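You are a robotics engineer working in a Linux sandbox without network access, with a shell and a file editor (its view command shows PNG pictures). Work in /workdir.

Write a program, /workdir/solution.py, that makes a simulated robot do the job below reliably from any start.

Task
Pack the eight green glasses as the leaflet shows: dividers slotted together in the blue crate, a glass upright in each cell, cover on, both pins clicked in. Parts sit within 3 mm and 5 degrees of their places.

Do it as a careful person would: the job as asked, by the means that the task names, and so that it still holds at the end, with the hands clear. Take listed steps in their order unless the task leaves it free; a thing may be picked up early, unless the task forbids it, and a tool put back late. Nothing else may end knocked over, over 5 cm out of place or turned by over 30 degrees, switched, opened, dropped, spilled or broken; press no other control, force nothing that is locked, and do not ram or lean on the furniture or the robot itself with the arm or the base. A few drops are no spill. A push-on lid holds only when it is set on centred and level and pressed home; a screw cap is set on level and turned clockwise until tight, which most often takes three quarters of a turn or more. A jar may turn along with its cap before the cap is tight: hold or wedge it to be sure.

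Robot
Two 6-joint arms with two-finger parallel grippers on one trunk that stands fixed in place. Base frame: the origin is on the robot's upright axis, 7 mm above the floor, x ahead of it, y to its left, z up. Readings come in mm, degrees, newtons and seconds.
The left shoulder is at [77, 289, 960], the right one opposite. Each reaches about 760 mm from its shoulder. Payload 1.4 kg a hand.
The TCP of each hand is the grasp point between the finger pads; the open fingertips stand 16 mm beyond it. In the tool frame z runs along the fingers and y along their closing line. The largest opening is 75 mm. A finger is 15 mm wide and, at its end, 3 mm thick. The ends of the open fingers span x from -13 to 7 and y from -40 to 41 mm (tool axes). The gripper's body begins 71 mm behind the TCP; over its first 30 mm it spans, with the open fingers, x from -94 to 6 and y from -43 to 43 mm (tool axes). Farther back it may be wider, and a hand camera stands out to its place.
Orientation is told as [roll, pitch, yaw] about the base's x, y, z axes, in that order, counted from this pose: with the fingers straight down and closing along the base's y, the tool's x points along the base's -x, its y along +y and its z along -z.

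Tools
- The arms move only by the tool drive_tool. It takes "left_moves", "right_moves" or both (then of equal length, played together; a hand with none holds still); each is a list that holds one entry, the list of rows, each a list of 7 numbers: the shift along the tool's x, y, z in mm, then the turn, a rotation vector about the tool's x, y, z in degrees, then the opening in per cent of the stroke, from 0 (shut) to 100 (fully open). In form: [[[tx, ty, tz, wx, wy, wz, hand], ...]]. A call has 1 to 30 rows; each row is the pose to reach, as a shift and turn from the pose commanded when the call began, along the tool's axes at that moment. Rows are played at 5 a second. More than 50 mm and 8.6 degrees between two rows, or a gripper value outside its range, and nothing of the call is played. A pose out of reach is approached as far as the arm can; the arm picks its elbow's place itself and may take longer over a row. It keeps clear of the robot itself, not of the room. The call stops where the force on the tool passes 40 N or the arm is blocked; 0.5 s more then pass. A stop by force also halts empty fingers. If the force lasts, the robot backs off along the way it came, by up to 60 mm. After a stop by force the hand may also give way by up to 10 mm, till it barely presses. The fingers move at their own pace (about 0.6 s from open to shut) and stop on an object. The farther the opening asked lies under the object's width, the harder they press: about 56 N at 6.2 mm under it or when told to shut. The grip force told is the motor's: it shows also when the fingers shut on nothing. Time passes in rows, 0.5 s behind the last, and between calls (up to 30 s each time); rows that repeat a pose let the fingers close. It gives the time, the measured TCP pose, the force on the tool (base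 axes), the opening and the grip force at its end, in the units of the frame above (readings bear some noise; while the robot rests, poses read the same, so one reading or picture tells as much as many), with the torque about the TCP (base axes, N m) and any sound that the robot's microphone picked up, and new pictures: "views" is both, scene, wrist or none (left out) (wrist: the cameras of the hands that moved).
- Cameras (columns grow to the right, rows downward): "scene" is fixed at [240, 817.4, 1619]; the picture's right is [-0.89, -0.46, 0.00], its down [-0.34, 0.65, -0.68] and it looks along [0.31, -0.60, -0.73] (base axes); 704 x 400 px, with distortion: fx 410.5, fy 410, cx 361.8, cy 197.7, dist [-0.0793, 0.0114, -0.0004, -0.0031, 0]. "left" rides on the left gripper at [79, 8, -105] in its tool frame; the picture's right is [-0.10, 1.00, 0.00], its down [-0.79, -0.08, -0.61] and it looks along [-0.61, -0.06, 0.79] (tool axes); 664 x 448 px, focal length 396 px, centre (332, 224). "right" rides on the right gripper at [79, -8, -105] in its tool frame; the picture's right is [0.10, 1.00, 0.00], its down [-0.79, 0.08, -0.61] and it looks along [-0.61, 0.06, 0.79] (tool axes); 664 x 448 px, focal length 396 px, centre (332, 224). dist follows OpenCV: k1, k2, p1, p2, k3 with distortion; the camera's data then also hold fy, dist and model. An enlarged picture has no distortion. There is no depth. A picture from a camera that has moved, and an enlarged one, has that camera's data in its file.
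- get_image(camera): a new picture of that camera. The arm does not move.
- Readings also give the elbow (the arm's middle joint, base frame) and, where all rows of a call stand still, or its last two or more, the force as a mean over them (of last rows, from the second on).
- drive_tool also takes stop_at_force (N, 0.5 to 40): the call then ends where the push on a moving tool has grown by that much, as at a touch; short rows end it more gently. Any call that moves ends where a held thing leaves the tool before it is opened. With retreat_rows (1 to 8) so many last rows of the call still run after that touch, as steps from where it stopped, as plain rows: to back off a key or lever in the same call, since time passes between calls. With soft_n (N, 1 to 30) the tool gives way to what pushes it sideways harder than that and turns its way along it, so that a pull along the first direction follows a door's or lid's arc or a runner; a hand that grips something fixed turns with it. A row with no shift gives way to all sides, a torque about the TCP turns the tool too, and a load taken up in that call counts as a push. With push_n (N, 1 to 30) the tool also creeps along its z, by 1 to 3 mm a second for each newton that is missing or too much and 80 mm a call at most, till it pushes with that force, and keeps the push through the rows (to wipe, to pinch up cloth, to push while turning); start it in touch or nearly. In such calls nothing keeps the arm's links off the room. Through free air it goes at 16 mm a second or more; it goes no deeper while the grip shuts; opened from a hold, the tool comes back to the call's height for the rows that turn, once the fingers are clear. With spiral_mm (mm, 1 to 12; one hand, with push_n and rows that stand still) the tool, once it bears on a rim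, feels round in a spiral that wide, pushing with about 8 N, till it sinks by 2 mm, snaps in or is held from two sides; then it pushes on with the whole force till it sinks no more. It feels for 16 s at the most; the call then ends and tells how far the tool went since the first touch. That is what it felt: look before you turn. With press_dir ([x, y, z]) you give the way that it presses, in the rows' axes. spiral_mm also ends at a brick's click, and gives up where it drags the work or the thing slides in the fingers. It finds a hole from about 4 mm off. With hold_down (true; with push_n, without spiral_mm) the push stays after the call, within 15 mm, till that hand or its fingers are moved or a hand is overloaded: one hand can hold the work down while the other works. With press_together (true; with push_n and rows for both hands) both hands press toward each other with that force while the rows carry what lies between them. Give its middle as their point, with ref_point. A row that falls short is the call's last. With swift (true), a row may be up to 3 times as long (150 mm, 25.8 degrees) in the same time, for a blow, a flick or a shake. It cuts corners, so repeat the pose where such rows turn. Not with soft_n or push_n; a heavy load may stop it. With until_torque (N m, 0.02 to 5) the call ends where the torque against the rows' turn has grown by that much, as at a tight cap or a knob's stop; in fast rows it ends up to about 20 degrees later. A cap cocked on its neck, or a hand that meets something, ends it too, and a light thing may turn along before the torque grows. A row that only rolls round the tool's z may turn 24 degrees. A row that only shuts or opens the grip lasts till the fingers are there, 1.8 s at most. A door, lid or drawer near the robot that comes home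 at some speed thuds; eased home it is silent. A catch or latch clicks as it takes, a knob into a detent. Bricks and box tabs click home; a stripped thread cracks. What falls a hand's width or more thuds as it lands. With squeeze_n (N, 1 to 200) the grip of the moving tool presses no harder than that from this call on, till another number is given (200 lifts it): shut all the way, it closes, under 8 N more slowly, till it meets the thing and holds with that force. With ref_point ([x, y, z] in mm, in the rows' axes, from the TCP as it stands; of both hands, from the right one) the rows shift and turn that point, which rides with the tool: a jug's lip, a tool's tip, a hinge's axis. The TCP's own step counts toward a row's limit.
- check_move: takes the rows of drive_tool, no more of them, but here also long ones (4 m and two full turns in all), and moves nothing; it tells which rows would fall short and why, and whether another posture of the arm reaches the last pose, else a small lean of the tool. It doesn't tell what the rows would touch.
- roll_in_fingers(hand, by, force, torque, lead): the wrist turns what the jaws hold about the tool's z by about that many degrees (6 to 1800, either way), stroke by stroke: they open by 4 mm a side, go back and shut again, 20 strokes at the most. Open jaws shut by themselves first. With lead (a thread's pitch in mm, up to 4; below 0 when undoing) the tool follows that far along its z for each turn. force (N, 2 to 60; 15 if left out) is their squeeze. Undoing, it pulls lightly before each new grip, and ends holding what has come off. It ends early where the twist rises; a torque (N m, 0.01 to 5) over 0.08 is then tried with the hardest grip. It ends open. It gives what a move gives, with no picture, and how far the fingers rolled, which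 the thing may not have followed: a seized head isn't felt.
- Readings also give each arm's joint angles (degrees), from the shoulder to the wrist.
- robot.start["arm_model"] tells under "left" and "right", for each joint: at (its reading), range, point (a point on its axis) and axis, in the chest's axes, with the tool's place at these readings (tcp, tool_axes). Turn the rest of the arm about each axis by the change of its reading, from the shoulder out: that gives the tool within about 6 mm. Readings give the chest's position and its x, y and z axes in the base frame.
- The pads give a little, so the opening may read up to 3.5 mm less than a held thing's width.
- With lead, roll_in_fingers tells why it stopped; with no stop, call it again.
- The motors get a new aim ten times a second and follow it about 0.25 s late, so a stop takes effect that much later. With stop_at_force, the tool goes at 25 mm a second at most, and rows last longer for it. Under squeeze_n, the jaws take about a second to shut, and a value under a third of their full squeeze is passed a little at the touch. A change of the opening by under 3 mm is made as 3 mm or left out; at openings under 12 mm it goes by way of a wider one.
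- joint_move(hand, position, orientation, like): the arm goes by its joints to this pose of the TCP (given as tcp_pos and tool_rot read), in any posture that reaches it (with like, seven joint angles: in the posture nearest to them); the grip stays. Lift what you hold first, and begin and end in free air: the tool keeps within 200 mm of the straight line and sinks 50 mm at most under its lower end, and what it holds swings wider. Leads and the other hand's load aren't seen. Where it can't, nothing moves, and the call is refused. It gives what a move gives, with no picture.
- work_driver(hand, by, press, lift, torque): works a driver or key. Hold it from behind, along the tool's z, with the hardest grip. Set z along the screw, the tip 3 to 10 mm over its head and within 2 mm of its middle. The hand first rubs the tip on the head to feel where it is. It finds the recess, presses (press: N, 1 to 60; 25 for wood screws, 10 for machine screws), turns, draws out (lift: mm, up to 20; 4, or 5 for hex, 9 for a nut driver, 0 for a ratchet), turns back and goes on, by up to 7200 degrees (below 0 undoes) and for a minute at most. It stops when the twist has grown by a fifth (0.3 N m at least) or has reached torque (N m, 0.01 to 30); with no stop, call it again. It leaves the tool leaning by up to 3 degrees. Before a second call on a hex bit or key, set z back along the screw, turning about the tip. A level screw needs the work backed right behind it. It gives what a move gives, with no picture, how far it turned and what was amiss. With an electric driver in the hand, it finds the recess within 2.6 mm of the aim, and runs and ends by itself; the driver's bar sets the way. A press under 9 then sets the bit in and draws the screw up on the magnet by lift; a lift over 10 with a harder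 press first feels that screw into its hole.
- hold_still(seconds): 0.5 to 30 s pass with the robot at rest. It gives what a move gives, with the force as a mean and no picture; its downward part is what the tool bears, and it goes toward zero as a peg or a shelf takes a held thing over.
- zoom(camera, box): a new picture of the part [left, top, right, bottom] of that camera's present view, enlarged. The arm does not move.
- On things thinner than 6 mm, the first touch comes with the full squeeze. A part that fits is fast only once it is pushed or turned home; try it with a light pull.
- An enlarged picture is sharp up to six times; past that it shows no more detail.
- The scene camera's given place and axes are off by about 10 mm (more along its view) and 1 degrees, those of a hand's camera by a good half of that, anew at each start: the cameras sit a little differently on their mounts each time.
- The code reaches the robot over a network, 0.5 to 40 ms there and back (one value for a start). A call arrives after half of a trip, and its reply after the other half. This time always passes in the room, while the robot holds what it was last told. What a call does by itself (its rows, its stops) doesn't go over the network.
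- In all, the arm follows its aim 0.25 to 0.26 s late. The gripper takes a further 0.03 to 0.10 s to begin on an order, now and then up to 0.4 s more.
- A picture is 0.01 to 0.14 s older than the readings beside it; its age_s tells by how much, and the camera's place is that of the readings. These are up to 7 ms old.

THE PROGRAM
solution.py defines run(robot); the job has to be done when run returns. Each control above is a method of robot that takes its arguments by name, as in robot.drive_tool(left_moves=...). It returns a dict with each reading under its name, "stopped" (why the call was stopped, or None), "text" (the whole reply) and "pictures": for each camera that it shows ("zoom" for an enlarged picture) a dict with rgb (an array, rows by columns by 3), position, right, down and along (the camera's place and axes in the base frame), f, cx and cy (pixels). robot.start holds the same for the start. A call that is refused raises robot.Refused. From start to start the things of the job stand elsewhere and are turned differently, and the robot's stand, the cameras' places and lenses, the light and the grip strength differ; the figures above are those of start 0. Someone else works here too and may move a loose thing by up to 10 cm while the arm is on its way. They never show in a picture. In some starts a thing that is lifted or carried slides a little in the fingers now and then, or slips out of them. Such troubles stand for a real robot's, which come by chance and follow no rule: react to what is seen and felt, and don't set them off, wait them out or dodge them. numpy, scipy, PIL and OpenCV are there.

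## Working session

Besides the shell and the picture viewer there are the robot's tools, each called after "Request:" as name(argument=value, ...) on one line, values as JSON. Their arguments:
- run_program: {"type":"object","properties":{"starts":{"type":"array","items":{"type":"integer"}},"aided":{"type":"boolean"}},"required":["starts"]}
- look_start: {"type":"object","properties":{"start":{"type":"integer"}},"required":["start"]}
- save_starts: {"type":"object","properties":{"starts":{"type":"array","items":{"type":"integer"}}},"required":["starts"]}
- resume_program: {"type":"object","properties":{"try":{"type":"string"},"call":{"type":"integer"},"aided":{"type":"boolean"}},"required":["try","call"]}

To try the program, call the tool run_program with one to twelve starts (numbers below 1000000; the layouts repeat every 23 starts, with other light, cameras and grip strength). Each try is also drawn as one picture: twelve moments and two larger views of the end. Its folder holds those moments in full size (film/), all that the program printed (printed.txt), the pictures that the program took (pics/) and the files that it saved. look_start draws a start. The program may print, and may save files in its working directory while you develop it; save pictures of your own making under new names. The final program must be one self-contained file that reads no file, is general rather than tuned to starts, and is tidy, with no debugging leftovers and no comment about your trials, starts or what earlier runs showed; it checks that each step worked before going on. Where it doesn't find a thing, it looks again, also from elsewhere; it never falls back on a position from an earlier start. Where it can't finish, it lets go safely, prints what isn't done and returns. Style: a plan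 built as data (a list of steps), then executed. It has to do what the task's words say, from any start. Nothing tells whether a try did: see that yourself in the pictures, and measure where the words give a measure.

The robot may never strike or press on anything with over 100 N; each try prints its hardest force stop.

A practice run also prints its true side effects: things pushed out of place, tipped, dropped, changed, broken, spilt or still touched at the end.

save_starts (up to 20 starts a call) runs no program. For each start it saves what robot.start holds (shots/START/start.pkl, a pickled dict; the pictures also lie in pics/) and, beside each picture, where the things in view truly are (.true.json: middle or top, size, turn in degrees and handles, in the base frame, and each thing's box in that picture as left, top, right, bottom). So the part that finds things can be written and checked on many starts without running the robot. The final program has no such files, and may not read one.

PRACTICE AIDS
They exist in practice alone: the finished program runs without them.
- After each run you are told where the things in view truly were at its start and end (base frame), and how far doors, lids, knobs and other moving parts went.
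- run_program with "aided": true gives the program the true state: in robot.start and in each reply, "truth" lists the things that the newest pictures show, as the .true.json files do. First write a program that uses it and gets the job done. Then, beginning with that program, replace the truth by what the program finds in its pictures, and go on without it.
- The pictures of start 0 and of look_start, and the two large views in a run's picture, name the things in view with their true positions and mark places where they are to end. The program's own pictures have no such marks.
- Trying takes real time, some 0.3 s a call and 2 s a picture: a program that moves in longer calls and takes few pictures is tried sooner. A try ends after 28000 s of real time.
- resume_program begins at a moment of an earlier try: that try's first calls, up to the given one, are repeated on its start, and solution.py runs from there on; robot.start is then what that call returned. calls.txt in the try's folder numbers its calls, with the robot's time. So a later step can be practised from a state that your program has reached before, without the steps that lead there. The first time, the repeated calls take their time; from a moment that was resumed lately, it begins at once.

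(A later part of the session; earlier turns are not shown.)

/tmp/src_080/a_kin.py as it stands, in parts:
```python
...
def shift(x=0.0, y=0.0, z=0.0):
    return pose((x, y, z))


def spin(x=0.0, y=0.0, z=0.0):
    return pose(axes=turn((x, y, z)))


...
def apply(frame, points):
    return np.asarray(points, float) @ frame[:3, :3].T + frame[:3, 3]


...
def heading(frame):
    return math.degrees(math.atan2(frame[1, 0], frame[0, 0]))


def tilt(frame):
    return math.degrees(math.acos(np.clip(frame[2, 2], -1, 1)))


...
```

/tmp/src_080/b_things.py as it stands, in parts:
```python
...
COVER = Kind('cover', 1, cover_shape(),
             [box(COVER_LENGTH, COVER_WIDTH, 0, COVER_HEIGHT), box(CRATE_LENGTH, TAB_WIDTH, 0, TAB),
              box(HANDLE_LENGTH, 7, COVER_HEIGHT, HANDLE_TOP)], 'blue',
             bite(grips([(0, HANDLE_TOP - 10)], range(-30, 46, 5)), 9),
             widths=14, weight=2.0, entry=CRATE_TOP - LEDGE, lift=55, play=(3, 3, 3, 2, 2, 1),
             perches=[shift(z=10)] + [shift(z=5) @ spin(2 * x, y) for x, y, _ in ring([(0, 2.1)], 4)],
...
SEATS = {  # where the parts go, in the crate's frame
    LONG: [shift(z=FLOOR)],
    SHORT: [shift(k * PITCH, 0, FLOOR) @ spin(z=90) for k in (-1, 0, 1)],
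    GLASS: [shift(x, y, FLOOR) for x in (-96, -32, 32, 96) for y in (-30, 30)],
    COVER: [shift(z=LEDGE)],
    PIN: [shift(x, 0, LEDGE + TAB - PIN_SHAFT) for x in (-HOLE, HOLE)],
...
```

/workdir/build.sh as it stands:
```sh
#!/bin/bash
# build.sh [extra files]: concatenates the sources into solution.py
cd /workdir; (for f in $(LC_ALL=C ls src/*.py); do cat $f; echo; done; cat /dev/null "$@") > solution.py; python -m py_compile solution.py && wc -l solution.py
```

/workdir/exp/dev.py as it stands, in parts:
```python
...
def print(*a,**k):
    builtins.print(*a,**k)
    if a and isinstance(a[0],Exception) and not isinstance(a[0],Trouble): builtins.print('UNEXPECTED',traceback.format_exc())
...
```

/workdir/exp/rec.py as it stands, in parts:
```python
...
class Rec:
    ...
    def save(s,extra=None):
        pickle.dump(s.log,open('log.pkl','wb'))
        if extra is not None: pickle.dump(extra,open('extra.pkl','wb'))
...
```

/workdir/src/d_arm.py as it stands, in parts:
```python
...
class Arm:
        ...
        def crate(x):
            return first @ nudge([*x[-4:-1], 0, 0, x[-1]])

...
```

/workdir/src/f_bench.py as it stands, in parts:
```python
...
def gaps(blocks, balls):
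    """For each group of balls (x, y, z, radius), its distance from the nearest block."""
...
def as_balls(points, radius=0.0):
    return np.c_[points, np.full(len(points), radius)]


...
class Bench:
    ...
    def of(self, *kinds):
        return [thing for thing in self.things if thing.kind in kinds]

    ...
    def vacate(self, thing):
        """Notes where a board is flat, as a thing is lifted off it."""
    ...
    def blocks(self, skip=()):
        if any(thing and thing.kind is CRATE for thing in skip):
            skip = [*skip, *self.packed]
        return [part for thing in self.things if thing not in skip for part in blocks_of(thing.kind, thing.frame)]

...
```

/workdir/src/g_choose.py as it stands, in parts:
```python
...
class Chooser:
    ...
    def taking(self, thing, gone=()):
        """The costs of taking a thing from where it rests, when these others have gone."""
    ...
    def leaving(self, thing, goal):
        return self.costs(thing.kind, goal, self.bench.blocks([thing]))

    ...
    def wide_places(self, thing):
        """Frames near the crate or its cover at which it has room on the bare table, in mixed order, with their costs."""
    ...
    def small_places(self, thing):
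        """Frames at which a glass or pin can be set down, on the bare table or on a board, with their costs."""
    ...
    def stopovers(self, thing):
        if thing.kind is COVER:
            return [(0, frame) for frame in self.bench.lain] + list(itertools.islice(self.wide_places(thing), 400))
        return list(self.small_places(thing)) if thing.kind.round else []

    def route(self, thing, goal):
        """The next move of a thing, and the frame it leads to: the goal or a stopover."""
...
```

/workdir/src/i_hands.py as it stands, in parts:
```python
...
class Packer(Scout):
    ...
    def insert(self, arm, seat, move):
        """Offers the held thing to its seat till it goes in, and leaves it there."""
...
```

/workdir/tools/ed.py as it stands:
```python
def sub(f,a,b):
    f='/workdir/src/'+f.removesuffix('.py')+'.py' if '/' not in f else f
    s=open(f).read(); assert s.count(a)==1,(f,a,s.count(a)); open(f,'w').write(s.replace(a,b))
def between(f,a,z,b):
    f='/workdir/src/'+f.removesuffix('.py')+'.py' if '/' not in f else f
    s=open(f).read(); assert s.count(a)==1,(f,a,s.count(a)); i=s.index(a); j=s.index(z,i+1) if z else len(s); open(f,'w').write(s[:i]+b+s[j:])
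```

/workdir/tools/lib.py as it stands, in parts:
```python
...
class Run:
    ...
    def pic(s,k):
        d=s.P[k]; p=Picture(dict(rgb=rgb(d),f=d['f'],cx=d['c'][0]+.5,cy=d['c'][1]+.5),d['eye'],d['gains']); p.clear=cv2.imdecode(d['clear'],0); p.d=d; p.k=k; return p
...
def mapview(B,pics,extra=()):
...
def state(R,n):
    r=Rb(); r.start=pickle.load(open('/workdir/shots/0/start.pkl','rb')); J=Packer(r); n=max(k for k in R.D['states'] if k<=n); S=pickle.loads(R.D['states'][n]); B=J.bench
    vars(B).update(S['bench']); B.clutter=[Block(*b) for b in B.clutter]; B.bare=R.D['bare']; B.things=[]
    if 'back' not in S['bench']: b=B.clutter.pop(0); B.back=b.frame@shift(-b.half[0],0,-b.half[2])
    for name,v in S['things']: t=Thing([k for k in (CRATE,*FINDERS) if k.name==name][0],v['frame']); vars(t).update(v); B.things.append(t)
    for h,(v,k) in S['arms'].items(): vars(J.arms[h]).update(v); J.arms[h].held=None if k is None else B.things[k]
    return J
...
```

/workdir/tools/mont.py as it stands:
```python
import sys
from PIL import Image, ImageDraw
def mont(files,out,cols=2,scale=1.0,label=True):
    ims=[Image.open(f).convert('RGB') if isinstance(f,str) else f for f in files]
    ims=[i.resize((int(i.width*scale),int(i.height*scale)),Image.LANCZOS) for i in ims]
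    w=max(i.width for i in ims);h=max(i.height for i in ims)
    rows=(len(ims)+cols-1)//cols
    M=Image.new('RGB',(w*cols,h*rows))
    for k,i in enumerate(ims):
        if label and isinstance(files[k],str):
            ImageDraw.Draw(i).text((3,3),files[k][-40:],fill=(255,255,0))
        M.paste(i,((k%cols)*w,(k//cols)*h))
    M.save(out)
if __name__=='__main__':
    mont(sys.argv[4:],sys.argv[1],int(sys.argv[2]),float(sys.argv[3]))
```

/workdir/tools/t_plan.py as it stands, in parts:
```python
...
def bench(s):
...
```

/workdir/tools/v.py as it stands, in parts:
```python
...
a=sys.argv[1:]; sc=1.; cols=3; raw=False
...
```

```bash
cd /workdir && cut -c1-200 runs/098_start185/out.txt | head -50; cat tools/lib.py; cat tools/v.py | head -30; ls runs/098_start185/pics | head
```

```text
resumed 080_start185 548
[548 0s p-1] LOCATE_CRATE left
[550 800s p0]   fit see_crate 0.92 416 [-0.4  0.4 -1.4 -0.1  0.1  0.1]
[550 800s p0] locate_crate -> [ 415.  -137.   743.8] 46.682523568971064
[550 800s p0] LOCATE_CRATE left
[552 801s p1]   fit see_crate 0.93 409 [-0.4 -0.8  0.5 -0.1 -0.  -0.1]
[552 801s p1] locate_crate -> [ 415.3 -137.8  744.3] 46.589549825674375
[552 801s p1] LOCATE_CRATE left
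[554 802s p2]   fit see_crate 0.93 409 [ 0.  0.  0. -0. -0.  0.]
[554 802s p2] locate_crate -> [ 415.3 -137.8  744.4] 46.59260135200647
[554 802s p2]   fit seat_seen 0.67 32 [ 0.3  0.4  0.  -0.  -0.   0. ]
[554 802s p2]   fit seat_seen 0.60 29 [ 0.4  0.1  0.   0.   0.  -0. ]
[554 802s p2]   fit seat_seen 0.88 42 [-0.2 -0.2  0.  -0.  -0.  -0. ]
[554 802s p2]   fit seat_seen 0.69 33 [-0.   0.3  0.  -0.   0.   0. ]
[554 802s p2]   fit seat_seen 0.81 39 [ 0.5 -0.4  0.   0.   0.  -0. ]
[554 802s p2]   fit seat_seen 0.76 28 [ 0.5 -0.6  0.   0.   0.   0. ]
[554 802s p2]   fit seat_seen 0.73 16 [-1.5  0.5 -0.  -0.  -0.  -0. ]
[556 804s p3]   fit see_crate 0.91 287 [-0.3 -0.  -0.7  0.   0.2  0. ]
[556 804s p3]   fit seat_seen 0.92 44 [-0.4  0.1  0.   0.  -0.   0. ]
[556 804s p3]   fit seat_seen 0.79 31 [ 0.9 -0.  -0.   0.   0.   0. ]
[556 804s p3] CARRY cover 1 call 556 cpu 1
[558 807s p4] ROUTE call 558 cpu 1
no hand can take the cover to its place
[559 809s p4] CARRY cover 1 call 559 cpu 1
[561 810s p5] ROUTE call 561 cpu 2
no hand can take the cover to its place
[562 812s p5] CARRY cover 1 call 562 cpu 2
[564 814s p6] ROUTE call 564 cpu 2
no hand can take the cover to its place
[565 815s p6] CARRY cover 1 call 565 cpu 2
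[567 817s p7] ROUTE call 567 cpu 2
no hand can take the cover to its place
[568 819s p7] CARRY cover 1 call 568 cpu 3
[570 821s p8] ROUTE call 570 cpu 3
no hand can take the cover to its place
[571 822s p8] CARRY cover 1 call 571 cpu 3
[573 824s p9] ROUTE call 573 cpu 3
no hand can take the cover to its place
Not done: put the cover on; click both pins in
[575 829s p9] cpu 3
import sys,pickle,json,glob,os,time
os.environ.setdefault('OMP_NUM_THREADS','1'); os.environ.setdefault('OPENBLAS_NUM_THREADS','1')
sys.path.insert(0,'/workdir/tools')
for _f in sorted(glob.glob(os.environ.get('SRC','/workdir/src')+'/*.py')): exec(compile(open(_f).read(),_f,'exec'))
from PIL import Image
from mont import mont
np.set_printoptions(precision=2,suppress=True,linewidth=200)
def load(run):
    log=pickle.load(open(run+'/log.pkl','rb')); out=[]; last={}
    F={c:sorted(glob.glob(f'{run}/pics/*_{c}.png'),key=lambda f:int(os.path.basename(f).split('_')[0])) for c in ('left','right','scene','zoom')}
    for i,(name,kw,r) in enumerate(log):
        if 'left_tcp_pos' in r or 'right_tcp_pos' in r: last={**last,**r}
        for c,p in (r.get('pictures') or {}).items():
            f=F[c].pop(0) if F[c] else ''
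            out.append(dict(i=i,cam=c,of=kw.get('camera',c),file=f,p=p,state=last,truth=r.get('truth')))
    return log,out
def rgb(d): return np.array(Image.open(d['file']).convert('RGB'))
def camT(p):
    U,_,V=np.linalg.svd(np.array([p['right'],p['down'],p['along']]).T); return pose(p['position'],U@V)
def draw(pic,items,z=1,box=None,clear=False,text=None):
    im=np.clip(as_float(pic),0,255).astype(np.uint8)
    if clear: im=np.where(pic.clear[...,None]>0,im,im//2+np.uint8([60,0,60]))
    l,t,r,b=box or (0,0,664,448)
    v=cv2.resize(im[t:b,l:r],None,fx=z,fy=z,interpolation=cv2.INTER_CUBIC)
    for k,(shape,T) in enumerate(items):
        e=shape(apply(inverse(T),pic.eye[:3,3])); X=apply(T,e.points)
        for u in pic.project(X):
            x,y=((u-[l,t]+.5)*z-.5).round().astype(int)
            if 0<=x<v.shape[1] and 0<=y<v.shape[0]: v[y:y+2,x:x+2]=(255,0,255) if e.cue[0]!=RED else (0,255,255)
    if text: cv2.putText(v,text,(4,14),0,.5,(255,255,0),1)
    return Image.fromarray(v)
def drawfit(pic,shape,T,size=(664,448),reach=2.5,text=None,pad=12):
    e=shape(apply(inverse(T),pic.eye[:3,3]));X=apply(T,e.points);vis=pic.sees(X);U=pic.project(X)[vis]
    if not len(U): U=pic.project(X)
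    lo=np.maximum(U.min(0)-pad,0);hi=np.minimum(U.max(0)+pad,[664,448]);z=min(np.array(size)/np.maximum(hi-lo,10))
    v=cv2.warpAffine(np.clip(as_float(pic),0,255).astype(np.uint8),np.array([[z,0,-lo[0]*z],[0,z,-lo[1]*z]]),size,flags=cv2.INTER_CUBIC)
    s=seek_edges(pic,shape,T,reach);good=set()
    if s: er,_=misfit(pic,T,*s[:3]);good={tuple(x) for x in s[0][abs(er)<.4*reach]}
    for u,x in zip(U,e.points[vis]):
        a,b=((u-lo)*z).round().astype(int);v[max(b-1,0):b+1,max(a-1,0):a+1]=(0,255,0) if tuple(x) in good else (255,0,255)
    if text: cv2.putText(v,text,(4,14),0,.45,(255,255,0),1)
    return Image.fromarray(v)
class Run:
    def __init__(s,run):
        s.run=run if '/' in run else sorted(glob.glob(f'runs/*_start{run}'))[-1]; s.D=pickle.load(open(s.run+'/dev.pkl','rb')); s.P=s.D['pics']
        F={c:sorted(glob.glob(f'{s.run}/pics/*_{c}.png'),key=lambda f:int(os.path.basename(f).split('_')[0])) for c in ('left','right','zoom')}
        for c in F:
            mine=[d for d in s.P if d['cam']==c]
            fs=F[c][len(F[c])-len(mine):] if len(F[c])>=len(mine) else F[c][(c!='zoom'):]
            for d,f in zip(mine,fs): d['file']=f
    def pic(s,k):
        d=s.P[k]; p=Picture(dict(rgb=rgb(d),f=d['f'],cx=d['c'][0]+.5,cy=d['c'][1]+.5),d['eye'],d['gains']); p.clear=cv2.imdecode(d['clear'],0); p.d=d; p.k=k; return p
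    def marks(s,n): return [(s.pic(k),T) for m,k,T in s.D['marks'] if m==n]
def plane(p,T,o,a,b,ra,rb,z,step=5):
    A,Bv=np.meshgrid(np.arange(*ra,1/z),np.arange(rb[1],rb[0],-1/z)); X=np.array(o)+A[...,None]*np.array(a)+Bv[...,None]*np.array(b)
    v=np.clip(sample(as_float(p),p.project(apply(T,X)),cv2.INTER_CUBIC),0,255).astype(np.uint8)
    for x in range(-(-int(ra[0])//step)*step,int(ra[1]),step):
        i=int(round((x-ra[0])*z))
        if x%(2*step)==0: cv2.putText(v,str(x),(i-10,10),0,.35,(0,255,255),1)
        for y in range(-(-int(rb[0])//step)*step,int(rb[1]),step):
            j=int(round((rb[1]-y)*z)); v[j:j+2,i:i+2]=(255,0,255)
            if y%(2*step)==0: cv2.putText(v,str(y),(0,j+4),0,.35,(0,255,255),1)
    return Image.fromarray(v)
def mapview(B,pics,extra=()):
    G=FINE; acc=np.zeros(G.xy.shape[:2]+(3,)); w=np.zeros(G.xy.shape[:2])
    for p in pics:
        for c in range(3): f,s=G.flatten(p,as_float(p)[...,c],B.table); acc[...,c]+=f
        w+=s
    im=np.ascontiguousarray(np.clip(acc/np.maximum(w,1e-3)[...,None],0,255).astype(np.uint8))
    cs,_=cv2.findContours(cv2.resize((B.bare>0).astype(np.uint8),im.shape[1::-1]),cv2.RETR_LIST,cv2.CHAIN_APPROX_NONE); cv2.drawContours(im,cs,-1,(0,255,0),1)
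    for col,bl in (((255,0,255),B.clutter),((255,255,0),B.blocks()),((255,0,0),extra)):
        for f,h,*_ in bl:
            P=(apply(f,corners(-h,h))[:,:2]-G.corner)/G.cell; cv2.polylines(im,[cv2.convexHull(P[:,::-1].round().astype(np.int32))],True,col,1)
    return Image.fromarray(im[::-1,::-1][40:,100:-130])
class Rb: pass
def state(R,n):
    r=Rb(); r.start=pickle.load(open('/workdir/shots/0/start.pkl','rb')); J=Packer(r); n=max(k for k in R.D['states'] if k<=n); S=pickle.loads(R.D['states'][n]); B=J.bench
    vars(B).update(S['bench']); B.clutter=[Block(*b) for b in B.clutter]; B.bare=R.D['bare']; B.things=[]
    if 'back' not in S['bench']: b=B.clutter.pop(0); B.back=b.frame@shift(-b.half[0],0,-b.half[2])
    for name,v in S['things']: t=Thing([k for k in (CRATE,*FINDERS) if k.name==name][0],v['frame']); vars(t).update(v); B.things.append(t)
    for h,(v,k) in S['arms'].items(): vars(J.arms[h]).update(v); J.arms[h].held=None if k is None else B.things[k]
    return J
def track(R,name):
    last=None
    for k,d in enumerate(R.P):
        now=[(t['centre'],t['yaw'],t['tilt']) for t in d['truth'] or [] if name in t['name']]
        if now and (last is None or any(min(np.linalg.norm(np.subtract(a[0],b[0])) for b in last)>2.5 for a in now)): print('p%d c%d'%(k,d['n']),now); last=now
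def gshape(th,patch=None):
    def f(eye):
        if eye[2] - GLASS_HEIGHT < th * math.hypot(eye[0], eye[1]):
            return (patch or GLASS_PATCH)(eye)
        through = GLASS_FLOOR.points + (eye - GLASS_FLOOR.points) * (GLASS_HEIGHT - 10.5) / max(eye[2] - 10.5, 1)
        outer = ((GLASS_FOOT.points - eye) * GLASS_FOOT.side).sum(1) > 0.06 * eye[2]
        return join([GLASS_RIM, keep(GLASS_FLOOR, np.hypot(through[:, 0], through[:, 1]) < 20),
                 keep(GLASS_FOOT, outer == (eye[2] > 0))] + limbs((4, 22), (58, 24.3), eye, ANY, 6))
    return f
FR=(1.5,0.6,1.5,1.8,2,1.8)
"""v.py [-s scale] [-c cols] run:k[:l,t,r,b] ... : pictures with their logged fits"""
from lib import *
a=sys.argv[1:]; sc=1.; cols=3; raw=False
while a[0][0]=='-':
    if a[0]=='-s': sc=float(a[1]); a=a[2:]
    elif a[0]=='-c': cols=int(a[1]); a=a[2:]
    elif a[0]=='-r': raw=True; a=a[1:]
ims=[]; runs={}
for x in a:
    r,ks,*bx=x.split(':'); R=runs.get(r) or runs.setdefault(r,Run(r))
    for k in map(int,ks.split(',')):
        p=R.pic(k); bb=tuple(map(int,bx[0].split(','))) if bx else None
        items=[] if raw else [((lambda eye,e=Edges(**e):keep(e,p.sees(apply(f,e.points))) if False else e),f) for kk,who,e,f,g in R.D.get('fits',[]) if kk==k and len(e['cue'])]
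        ims.append(draw(p,items,z=664/(bb[2]-bb[0]) if bb else 1,box=bb,text=f'{r}:{k}'))
mont(ims,'view/a.png',min(cols,len(ims)),sc)
600_left.json
600_left.png
602_left.json
602_left.png
604_left.json
604_left.png
606_left.json
606_left.png
608_left.json
608_left.png
```

```bash
cd /workdir && cat > /tmp/t.py <<'EOF'
import sys; sys.path.insert(0,'/workdir/tools')
from lib import *
R=Run('runs/080_start185'); J0=state(R,530); c0=J0.bench.of(COVER)[0]
J=state(R,550); B=J.bench; C=J.chooser; c=B.of(COVER)[0]; goal=B.crate.frame@SEATS[COVER][0]
print(c0.frame[:3,3],heading(c0.frame),c.frame[:3,3],heading(c.frame),tilt(c.frame))
print('taking',C.taking(c).min((1,2)),'leaving',C.leaving(c,goal).min((1,2)))
W=list(itertools.islice(C.wide_places(c),400)); print(len(W))
for n,f in W[:10]: print(f[:3,3],heading(f),C.leaving(c,f).min((1,2)))
J0.bench.lain=[]; J0.bench.vacate(c0); B.lain=J0.bench.lain
print(C.leaving(c,B.lain[0]).min((1,2)))
try: print(C.route(c,goal))
except Trouble as e: print(e)
mapview(B,[R.pic(k) for k in range(24,38)]).save('view/a.png')
print(gaps(B.blocks([c]),as_balls(apply(B.lain[0],COVER.hull))[None]))
EOF
python3 /tmp/t.py; python3 tools/v.py runs/080_start185:169,171 && cp view/a.png view/b.png && python3 /tmp/t.py >/dev/null
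```

```text
[521.7  111.22 752.94] 4.253783903781816 [529.46  94.2  766.24] 6.7163147439250235 12.550919993537708
taking [  0.76 100.  ] leaving [100.     0.21]
0
[0.34 1.58]
(Move(cost=np.float64(1.1124609584809324), arm=np.int64(0), twin=np.int64(0), grip=np.int64(9), goal_twin=np.int64(0)), array([[  1.  ,  -0.07,   0.  , 521.7 ],
       [  0.07,   1.  ,   0.  , 111.22],
       [  0.  ,   0.  ,   1.  , 752.38],
       [  0.  ,   0.  ,   0.  ,   1.  ]]))
[18.45]
```

View /workdir/view/a.png

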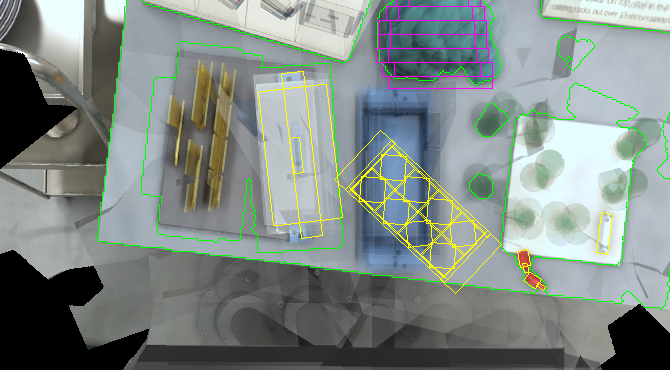

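View /workdir/view/b.png

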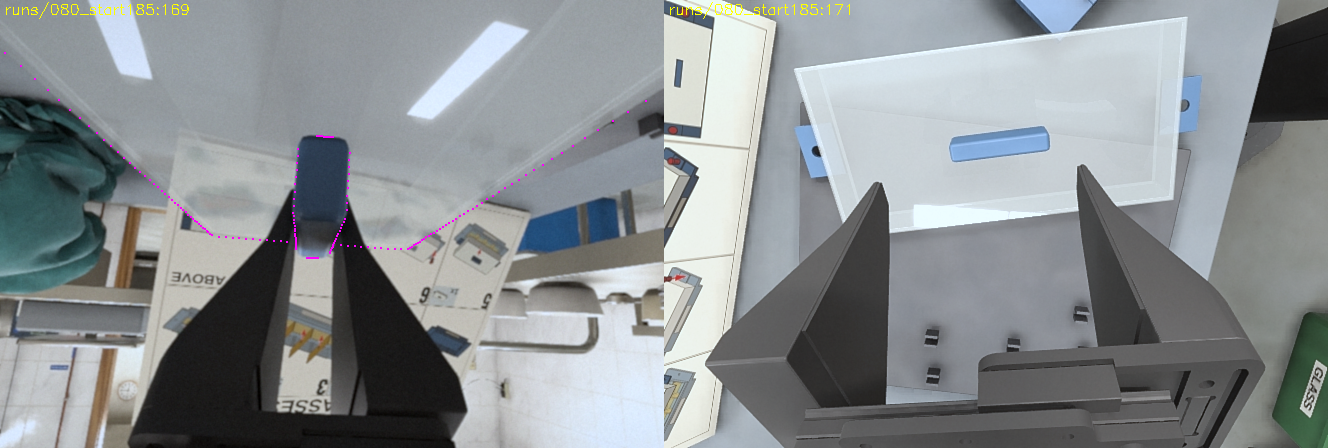

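```bash
cd /workdir && cat > /tmp/e.py <<'EOF'
import sys; sys.path.insert(0,'/workdir/tools')
from ed import *
between('g_choose','    def stopovers(self, thing):','    def route(self','''    def stopovers(self, thing):
        if thing.kind is not COVER:
            return list(self.small_places(thing)) if thing.kind.round else []
        former = [(0, frame) for frame in self.bench.lain
                  if gaps(self.bench.blocks([thing]), as_balls(apply(frame, COVER.hull))[None])[0] > 2]
        return former + list(itertools.islice(self.wide_places(thing), 400))

''')
EOF
python3 /tmp/e.py
cat > exp/r185.py <<'EOF'
RESUME=[('080_start185',548)]
_restore=restore
def restore(J,D,n):
    _restore(J,D,n); J.bench.lain=[shift(521.7,111.2,752.4)@spin(z=4.25)]
EOF
./build.sh exp/dev.py exp/r185.py
```

```text
2542 solution.py
```

Request:
resume_program(try="080_start185", call=548, aided=true)

```text
start 185: the program ran to its end; ended at 1077 s after 205 calls; force stops 0; side effects: none; picture: runs/099_start185/film.png
truly, at the start (base frame, mm): blue glass crate middle [477.0, -85.0, 767.0], turned 0.0 degrees; long divider middle [543.0, 263.0, 772.0], turned -7.0 degrees; short divider middle [622.0, 296.0, 772.0], turned -7.0 degrees; short divider middle [473.0, 313.0, 772.0], turned -7.0 degrees; short divider middle [553.0, 346.0, 772.0], turned -7.0 degrees; green dessert glass middle [560.0, -362.0, 785.0], turned -97.0 degrees; green dessert glass middle [584.0, -269.0, 777.0], turned 145.0 degrees; green dessert glass middle [536.0, -539.0, 785.0], turned 131.0 degrees; green dessert glass middle [461.0, -257.0, 777.0], turned 115.0 degrees; green dessert glass middle [482.0, -379.0, 785.0], turned -119.0 degrees; green dessert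 glass middle [451.0, -517.0, 785.0], turned -2.0 degrees; green dessert glass middle [401.0, -343.0, 785.0], turned -97.0 degrees; green dessert glass middle [392.0, -423.0, 785.0], turned -97.0 degrees; clear crate cover middle [517.0, 118.0, 785.0], turned 5.0 degrees; red locking pin middle [316.0, -344.0, 755.0], turned 169.0 degrees; red locking pin middle [276.0, -366.0, 754.0], turned 137.0 degrees
truly, at the end (base frame, mm): blue glass crate middle [413.0, -131.0, 767.0], turned 47.0 degrees; long divider middle [413.0, -131.0, 768.0], turned 47.0 degrees; short divider middle [457.0, -84.0, 768.0], turned -43.0 degrees; short divider middle [413.0, -131.0, 768.0], turned -43.0 degrees; green dessert glass middle [457.0, -128.0, 781.0], turned -86.0 degrees; green dessert glass middle [501.0, -82.0, 781.0], turned 140.0 degrees; green dessert glass middle [457.0, -41.0, 781.0], turned 164.0 degrees; green dessert glass middle [369.0, -133.0, 781.0], turned -167.0 degrees; green dessert glass middle [326.0, -180.0, 781.0], turned -22.0 degrees; green dessert glass middle [413.0, -87.0, 781.0], turned 23.0 degrees; green dessert glass middle [414.0, -175.0, 781.0], turned -96.0 degrees; green dessert glass middle [369.0, -221.0, 781.0], turned -170.0 degrees; clear crate cover middle [414.0, -131.0, 813.0], turned 47.0 degrees; red locking pin middle [309.0, -242.0, 789.0], turned -104.0 degrees; red locking pin middle [517.0, -19.0, 789.0], turned -76.0 degrees; glass board middle [457.0, -430.0, 757.0], turned -97.0 degrees
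```

```bash
cd /workdir && grep -v " fit " runs/099_start185/out.txt | cut -c1-180 | tail -70; python3 tools/fin.py 099
```

```text
[548 0s p-1] LOCATE_CRATE left
[550 800s p0] locate_crate -> [ 415.4 -138.   744.5] 46.57518738910826
[550 800s p0] LOCATE_CRATE left
[552 801s p1] locate_crate -> [ 415.4 -138.   744.6] 46.585489754266725
[552 801s p1] LOCATE_CRATE left
[554 802s p2] locate_crate -> [ 415.4 -138.   744.6] 46.5861933191977
[556 804s p3] CARRY cover 1 call 556 cpu 1
[558 807s p4] ROUTE call 558 cpu 1
[558 807s p4] TAKE left cover [528.  100.9 798.1] tilt 13 lean 20 cost 1.1 grip 9
[568 819s p7] take -> width 13.6 lag [-0.1 -0.5  0.2 -0.1  0.2 -0.4]
[570 821s p8] see_held -> width 13.6 true-est [-0.9 -0.1 -1.7] yaw 0.2 tilt 12/12.1
[570 821s p8] SET_DOWN [521.7 111.2 752.4]
[572 822s p9] see_held -> width 13.6 true-est [-1.3  0.3 -1.3] yaw 0.1 tilt 0/0.4
[581 841s p10] ROUTE call 581 cpu 1
[583 846s p11] TAKE right cover [522.9 111.8 785.3] tilt 0 lean 45 cost 3.1 grip 15
[594 858s p14] take -> width 13.6 lag [ 0.1 -0.1 -0.2 -0.3 -0.   0.1]
[596 859s p15] see_held -> width 13.6 true-est [-0.3  1.  -1.2] yaw 0.1 tilt 0/0.2
[598 864s p16] see_held -> width 13.6 true-est [ 1.5 -0.2  0.4] yaw -0.0 tilt 0/0.1
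[602 869s p17] see_held -> width 13.6 true-est [0.4 0.2 0.3] yaw 0.0 tilt 0/0.2
[604 872s p17] offer -> True (0, 0, 0) -0.8
[609 880s p18] insert -> TRUE [array([ 0.7, -0.7,  0. ,  0. ])]
[609 880s p18] LOCATE_CRATE right
[611 882s p19] locate_crate -> [ 416.2 -137.7  743.8] 46.61065378231559
[611 882s p19] CARRY pin 2 call 611 cpu 2
[613 885s p20] ROUTE call 613 cpu 3
[613 885s p20] TAKE right pin [ 316.  -351.6  751.8] tilt 67 lean 27 cost 3.6 grip 2
[628 902s p22] take -> width 19.6 lag [ 0.   1.3  0.8 -2.7 -1.8  0.4]
[630 904s p23] see_held -> width 19.3 true-est [ 1.3 -0.7  3.1] yaw 19.6 tilt 67/65.6
[632 907s p24] see_held -> width 19.3 true-est [-1.6 -1.8  1.1] yaw 8.2 tilt 2/0.5
[636 912s p25] see_held -> width 19.3 true-est [-0.6 -0.6  0.4] yaw 8.2 tilt 1/0.1
[640 917s p25] press -> 8 [ 307.9 -258.6  808.3] [0.4, 0.5, 7.7]
[641 919s p25] press -> 12 [ 307.1 -259.1  807.4] [0.4, 0.3, 9.8]
[641 919s p25] offer -> True (0, 0, 0) 3.0
[646 926s p26] insert -> TRUE [array([0.3, 0.4, 5. , 1. ])]
[646 926s p26] CLICK_IN call 646 cpu 3
[657 939s p29] press -> 8 [ 312.6 -249.9  830.1] [0.9, -0.2, 9.4]
[658 941s p29] press -> 12 [ 312.2 -250.5  829.3] [-0.2, -0.9, 11.6]
[659 942s p29] press -> 15 [ 312.  -250.6  828.3] [-0.5, 0.4, 14.3]
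[660 943s p29] TEXT drive_tool None heard: snap
[660 943s p29] press -> 18 [ 312.  -250.8  824.6] [-1.0, 1.3, 15.5]
[662 947s p29] click_in -> right lean 1 True [0.3 0.4 5.  1. ]
[664 949s p30] CARRY pin 1 call 664 cpu 4
[666 951s p31] ROUTE call 666 cpu 4
[666 951s p31] TAKE right pin [ 275.4 -373.3  751.5] tilt 88 lean 2 cost 0.6 grip 10
[674 964s p33] take -> width 19.6 lag [ 0.   0.1  0.1  0.2 -0.  -0.1]
[676 966s p34] see_held -> width 19.6 true-est [0.8 1.  1.3] yaw 4.6 tilt 87/88.4
[676 966s p34] SET_DOWN [354.5 -57.1 753. ]
[678 970s p35] see_held -> width 19.6 true-est [-0.5 -0.6  1.6] yaw -11.6 tilt 83/85.9
[686 981s p36] ROUTE call 686 cpu 5
[687 988s p36] TAKE left pin [343.8 -38.2 751.1] tilt 88 lean 32 cost 5.8 grip 15
[700 1003s p39] take -> width 19.1 lag [-0.  -0.  -0.1  0.5 -0.  -0.7]
[702 1005s p40] see_held -> width 19.1 true-est [1.7 2.1 0.6] yaw -10.1 tilt 81/81.5
[704 1010s p41] see_held -> width 19.1 true-est [0.4 0.8 1.3] yaw 27.5 tilt 1/0.4
[709 1016s p42] see_held -> width 19.1 true-est [0.6 0.2 2.2] yaw 27.2 tilt 2/0.3
[716 1020s p43] see_held -> width 19.1 true-est [0.7 0.1 0.3] yaw 27.2 tilt 1/0.2
[720 1023s p44] see_held -> width 19.1 true-est [-0.2  0.2 -0. ] yaw 27.1 tilt 1/0.2
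[724 1029s p44] press -> 8 [522.1 -19.8 814.4] [-0.5, -0.1, 7.1]
[724 1029s p44] offer -> True (0, 0, 0) 2.7
[729 1036s p45] insert -> TRUE [array([0.4, 0.3, 6. , 1. ])]
[729 1036s p45] CLICK_IN call 729 cpu 6
[741 1055s p48] press -> 8 [522.3 -26.6 830.6] [1.8, 2.3, 7.2]
[742 1057s p48] press -> 12 [521.5 -27.9 828.7] [0.9, 1.4, 12.4]
[743 1058s p48] press -> 15 [521.3 -28.4 826.9] [1.1, 2.8, 15.4]
[744 1060s p48] press -> 18 [520.4 -29.4 822.8] [-1.9, 0.6, 16.0]
[745 1061s p48] TEXT drive_tool None heard: snap
[745 1061s p48] press -> 21 [519.6 -28.7 819.7] [-0.2, 0.4, 20.9]
[747 1065s p48] click_in -> right lean 20 True [0.4 0.3 6.  1. ]
[749 1068s p49] LOCATE_CRATE right
[751 1070s p50] locate_crate -> [ 416.1 -137.4  743.7] 46.75356212647484
[753 1077s p50] cpu 6
099_start185 lo 0.0/0/0 | sh 0.7/0/0 | gl 1.0/0/0 | co 1.0/0/0 | pi 0.5/0/0 0.5/0/0
```

```bash
cd /workdir && ./build.sh exp/dev.py; cat tools/t_jolt.py
```

```text
2538 solution.py
"""glasses that move in the crate while other things are handled"""
from lib import *
for d in sorted(sum((glob.glob(f'runs/{a}*') for a in sys.argv[1:]),[])):
    try: D=pickle.load(open(d+'/dev.pkl','rb'))
    except Exception: continue
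    P=D['pics']; k0=next((k for k,p in enumerate(P) if p['held']=='cover'),None)
    if k0 is None or not P[k0]['truth']: continue
    known=[]; out=[]
    for k in range(k0-6,len(P)):
        mv=[]
        for t in P[k]['truth'] or []:
            if 'dessert' not in t['name']: continue
            c=np.array(t['centre'][:2]); j=[i for i,g in enumerate(known) if np.linalg.norm(g-c)<25]
            if not j: known.append(c); continue
            if np.linalg.norm(known[j[0]]-c)>1.5: mv.append(tuple(int(x) for x in c-known[j[0]]))
            known[j[0]]=c
        if mv: out.append((k,P[k]['n'],P[k-1]['held'],mv))
    print(d[5:],out) if out else print('.',end='')
```

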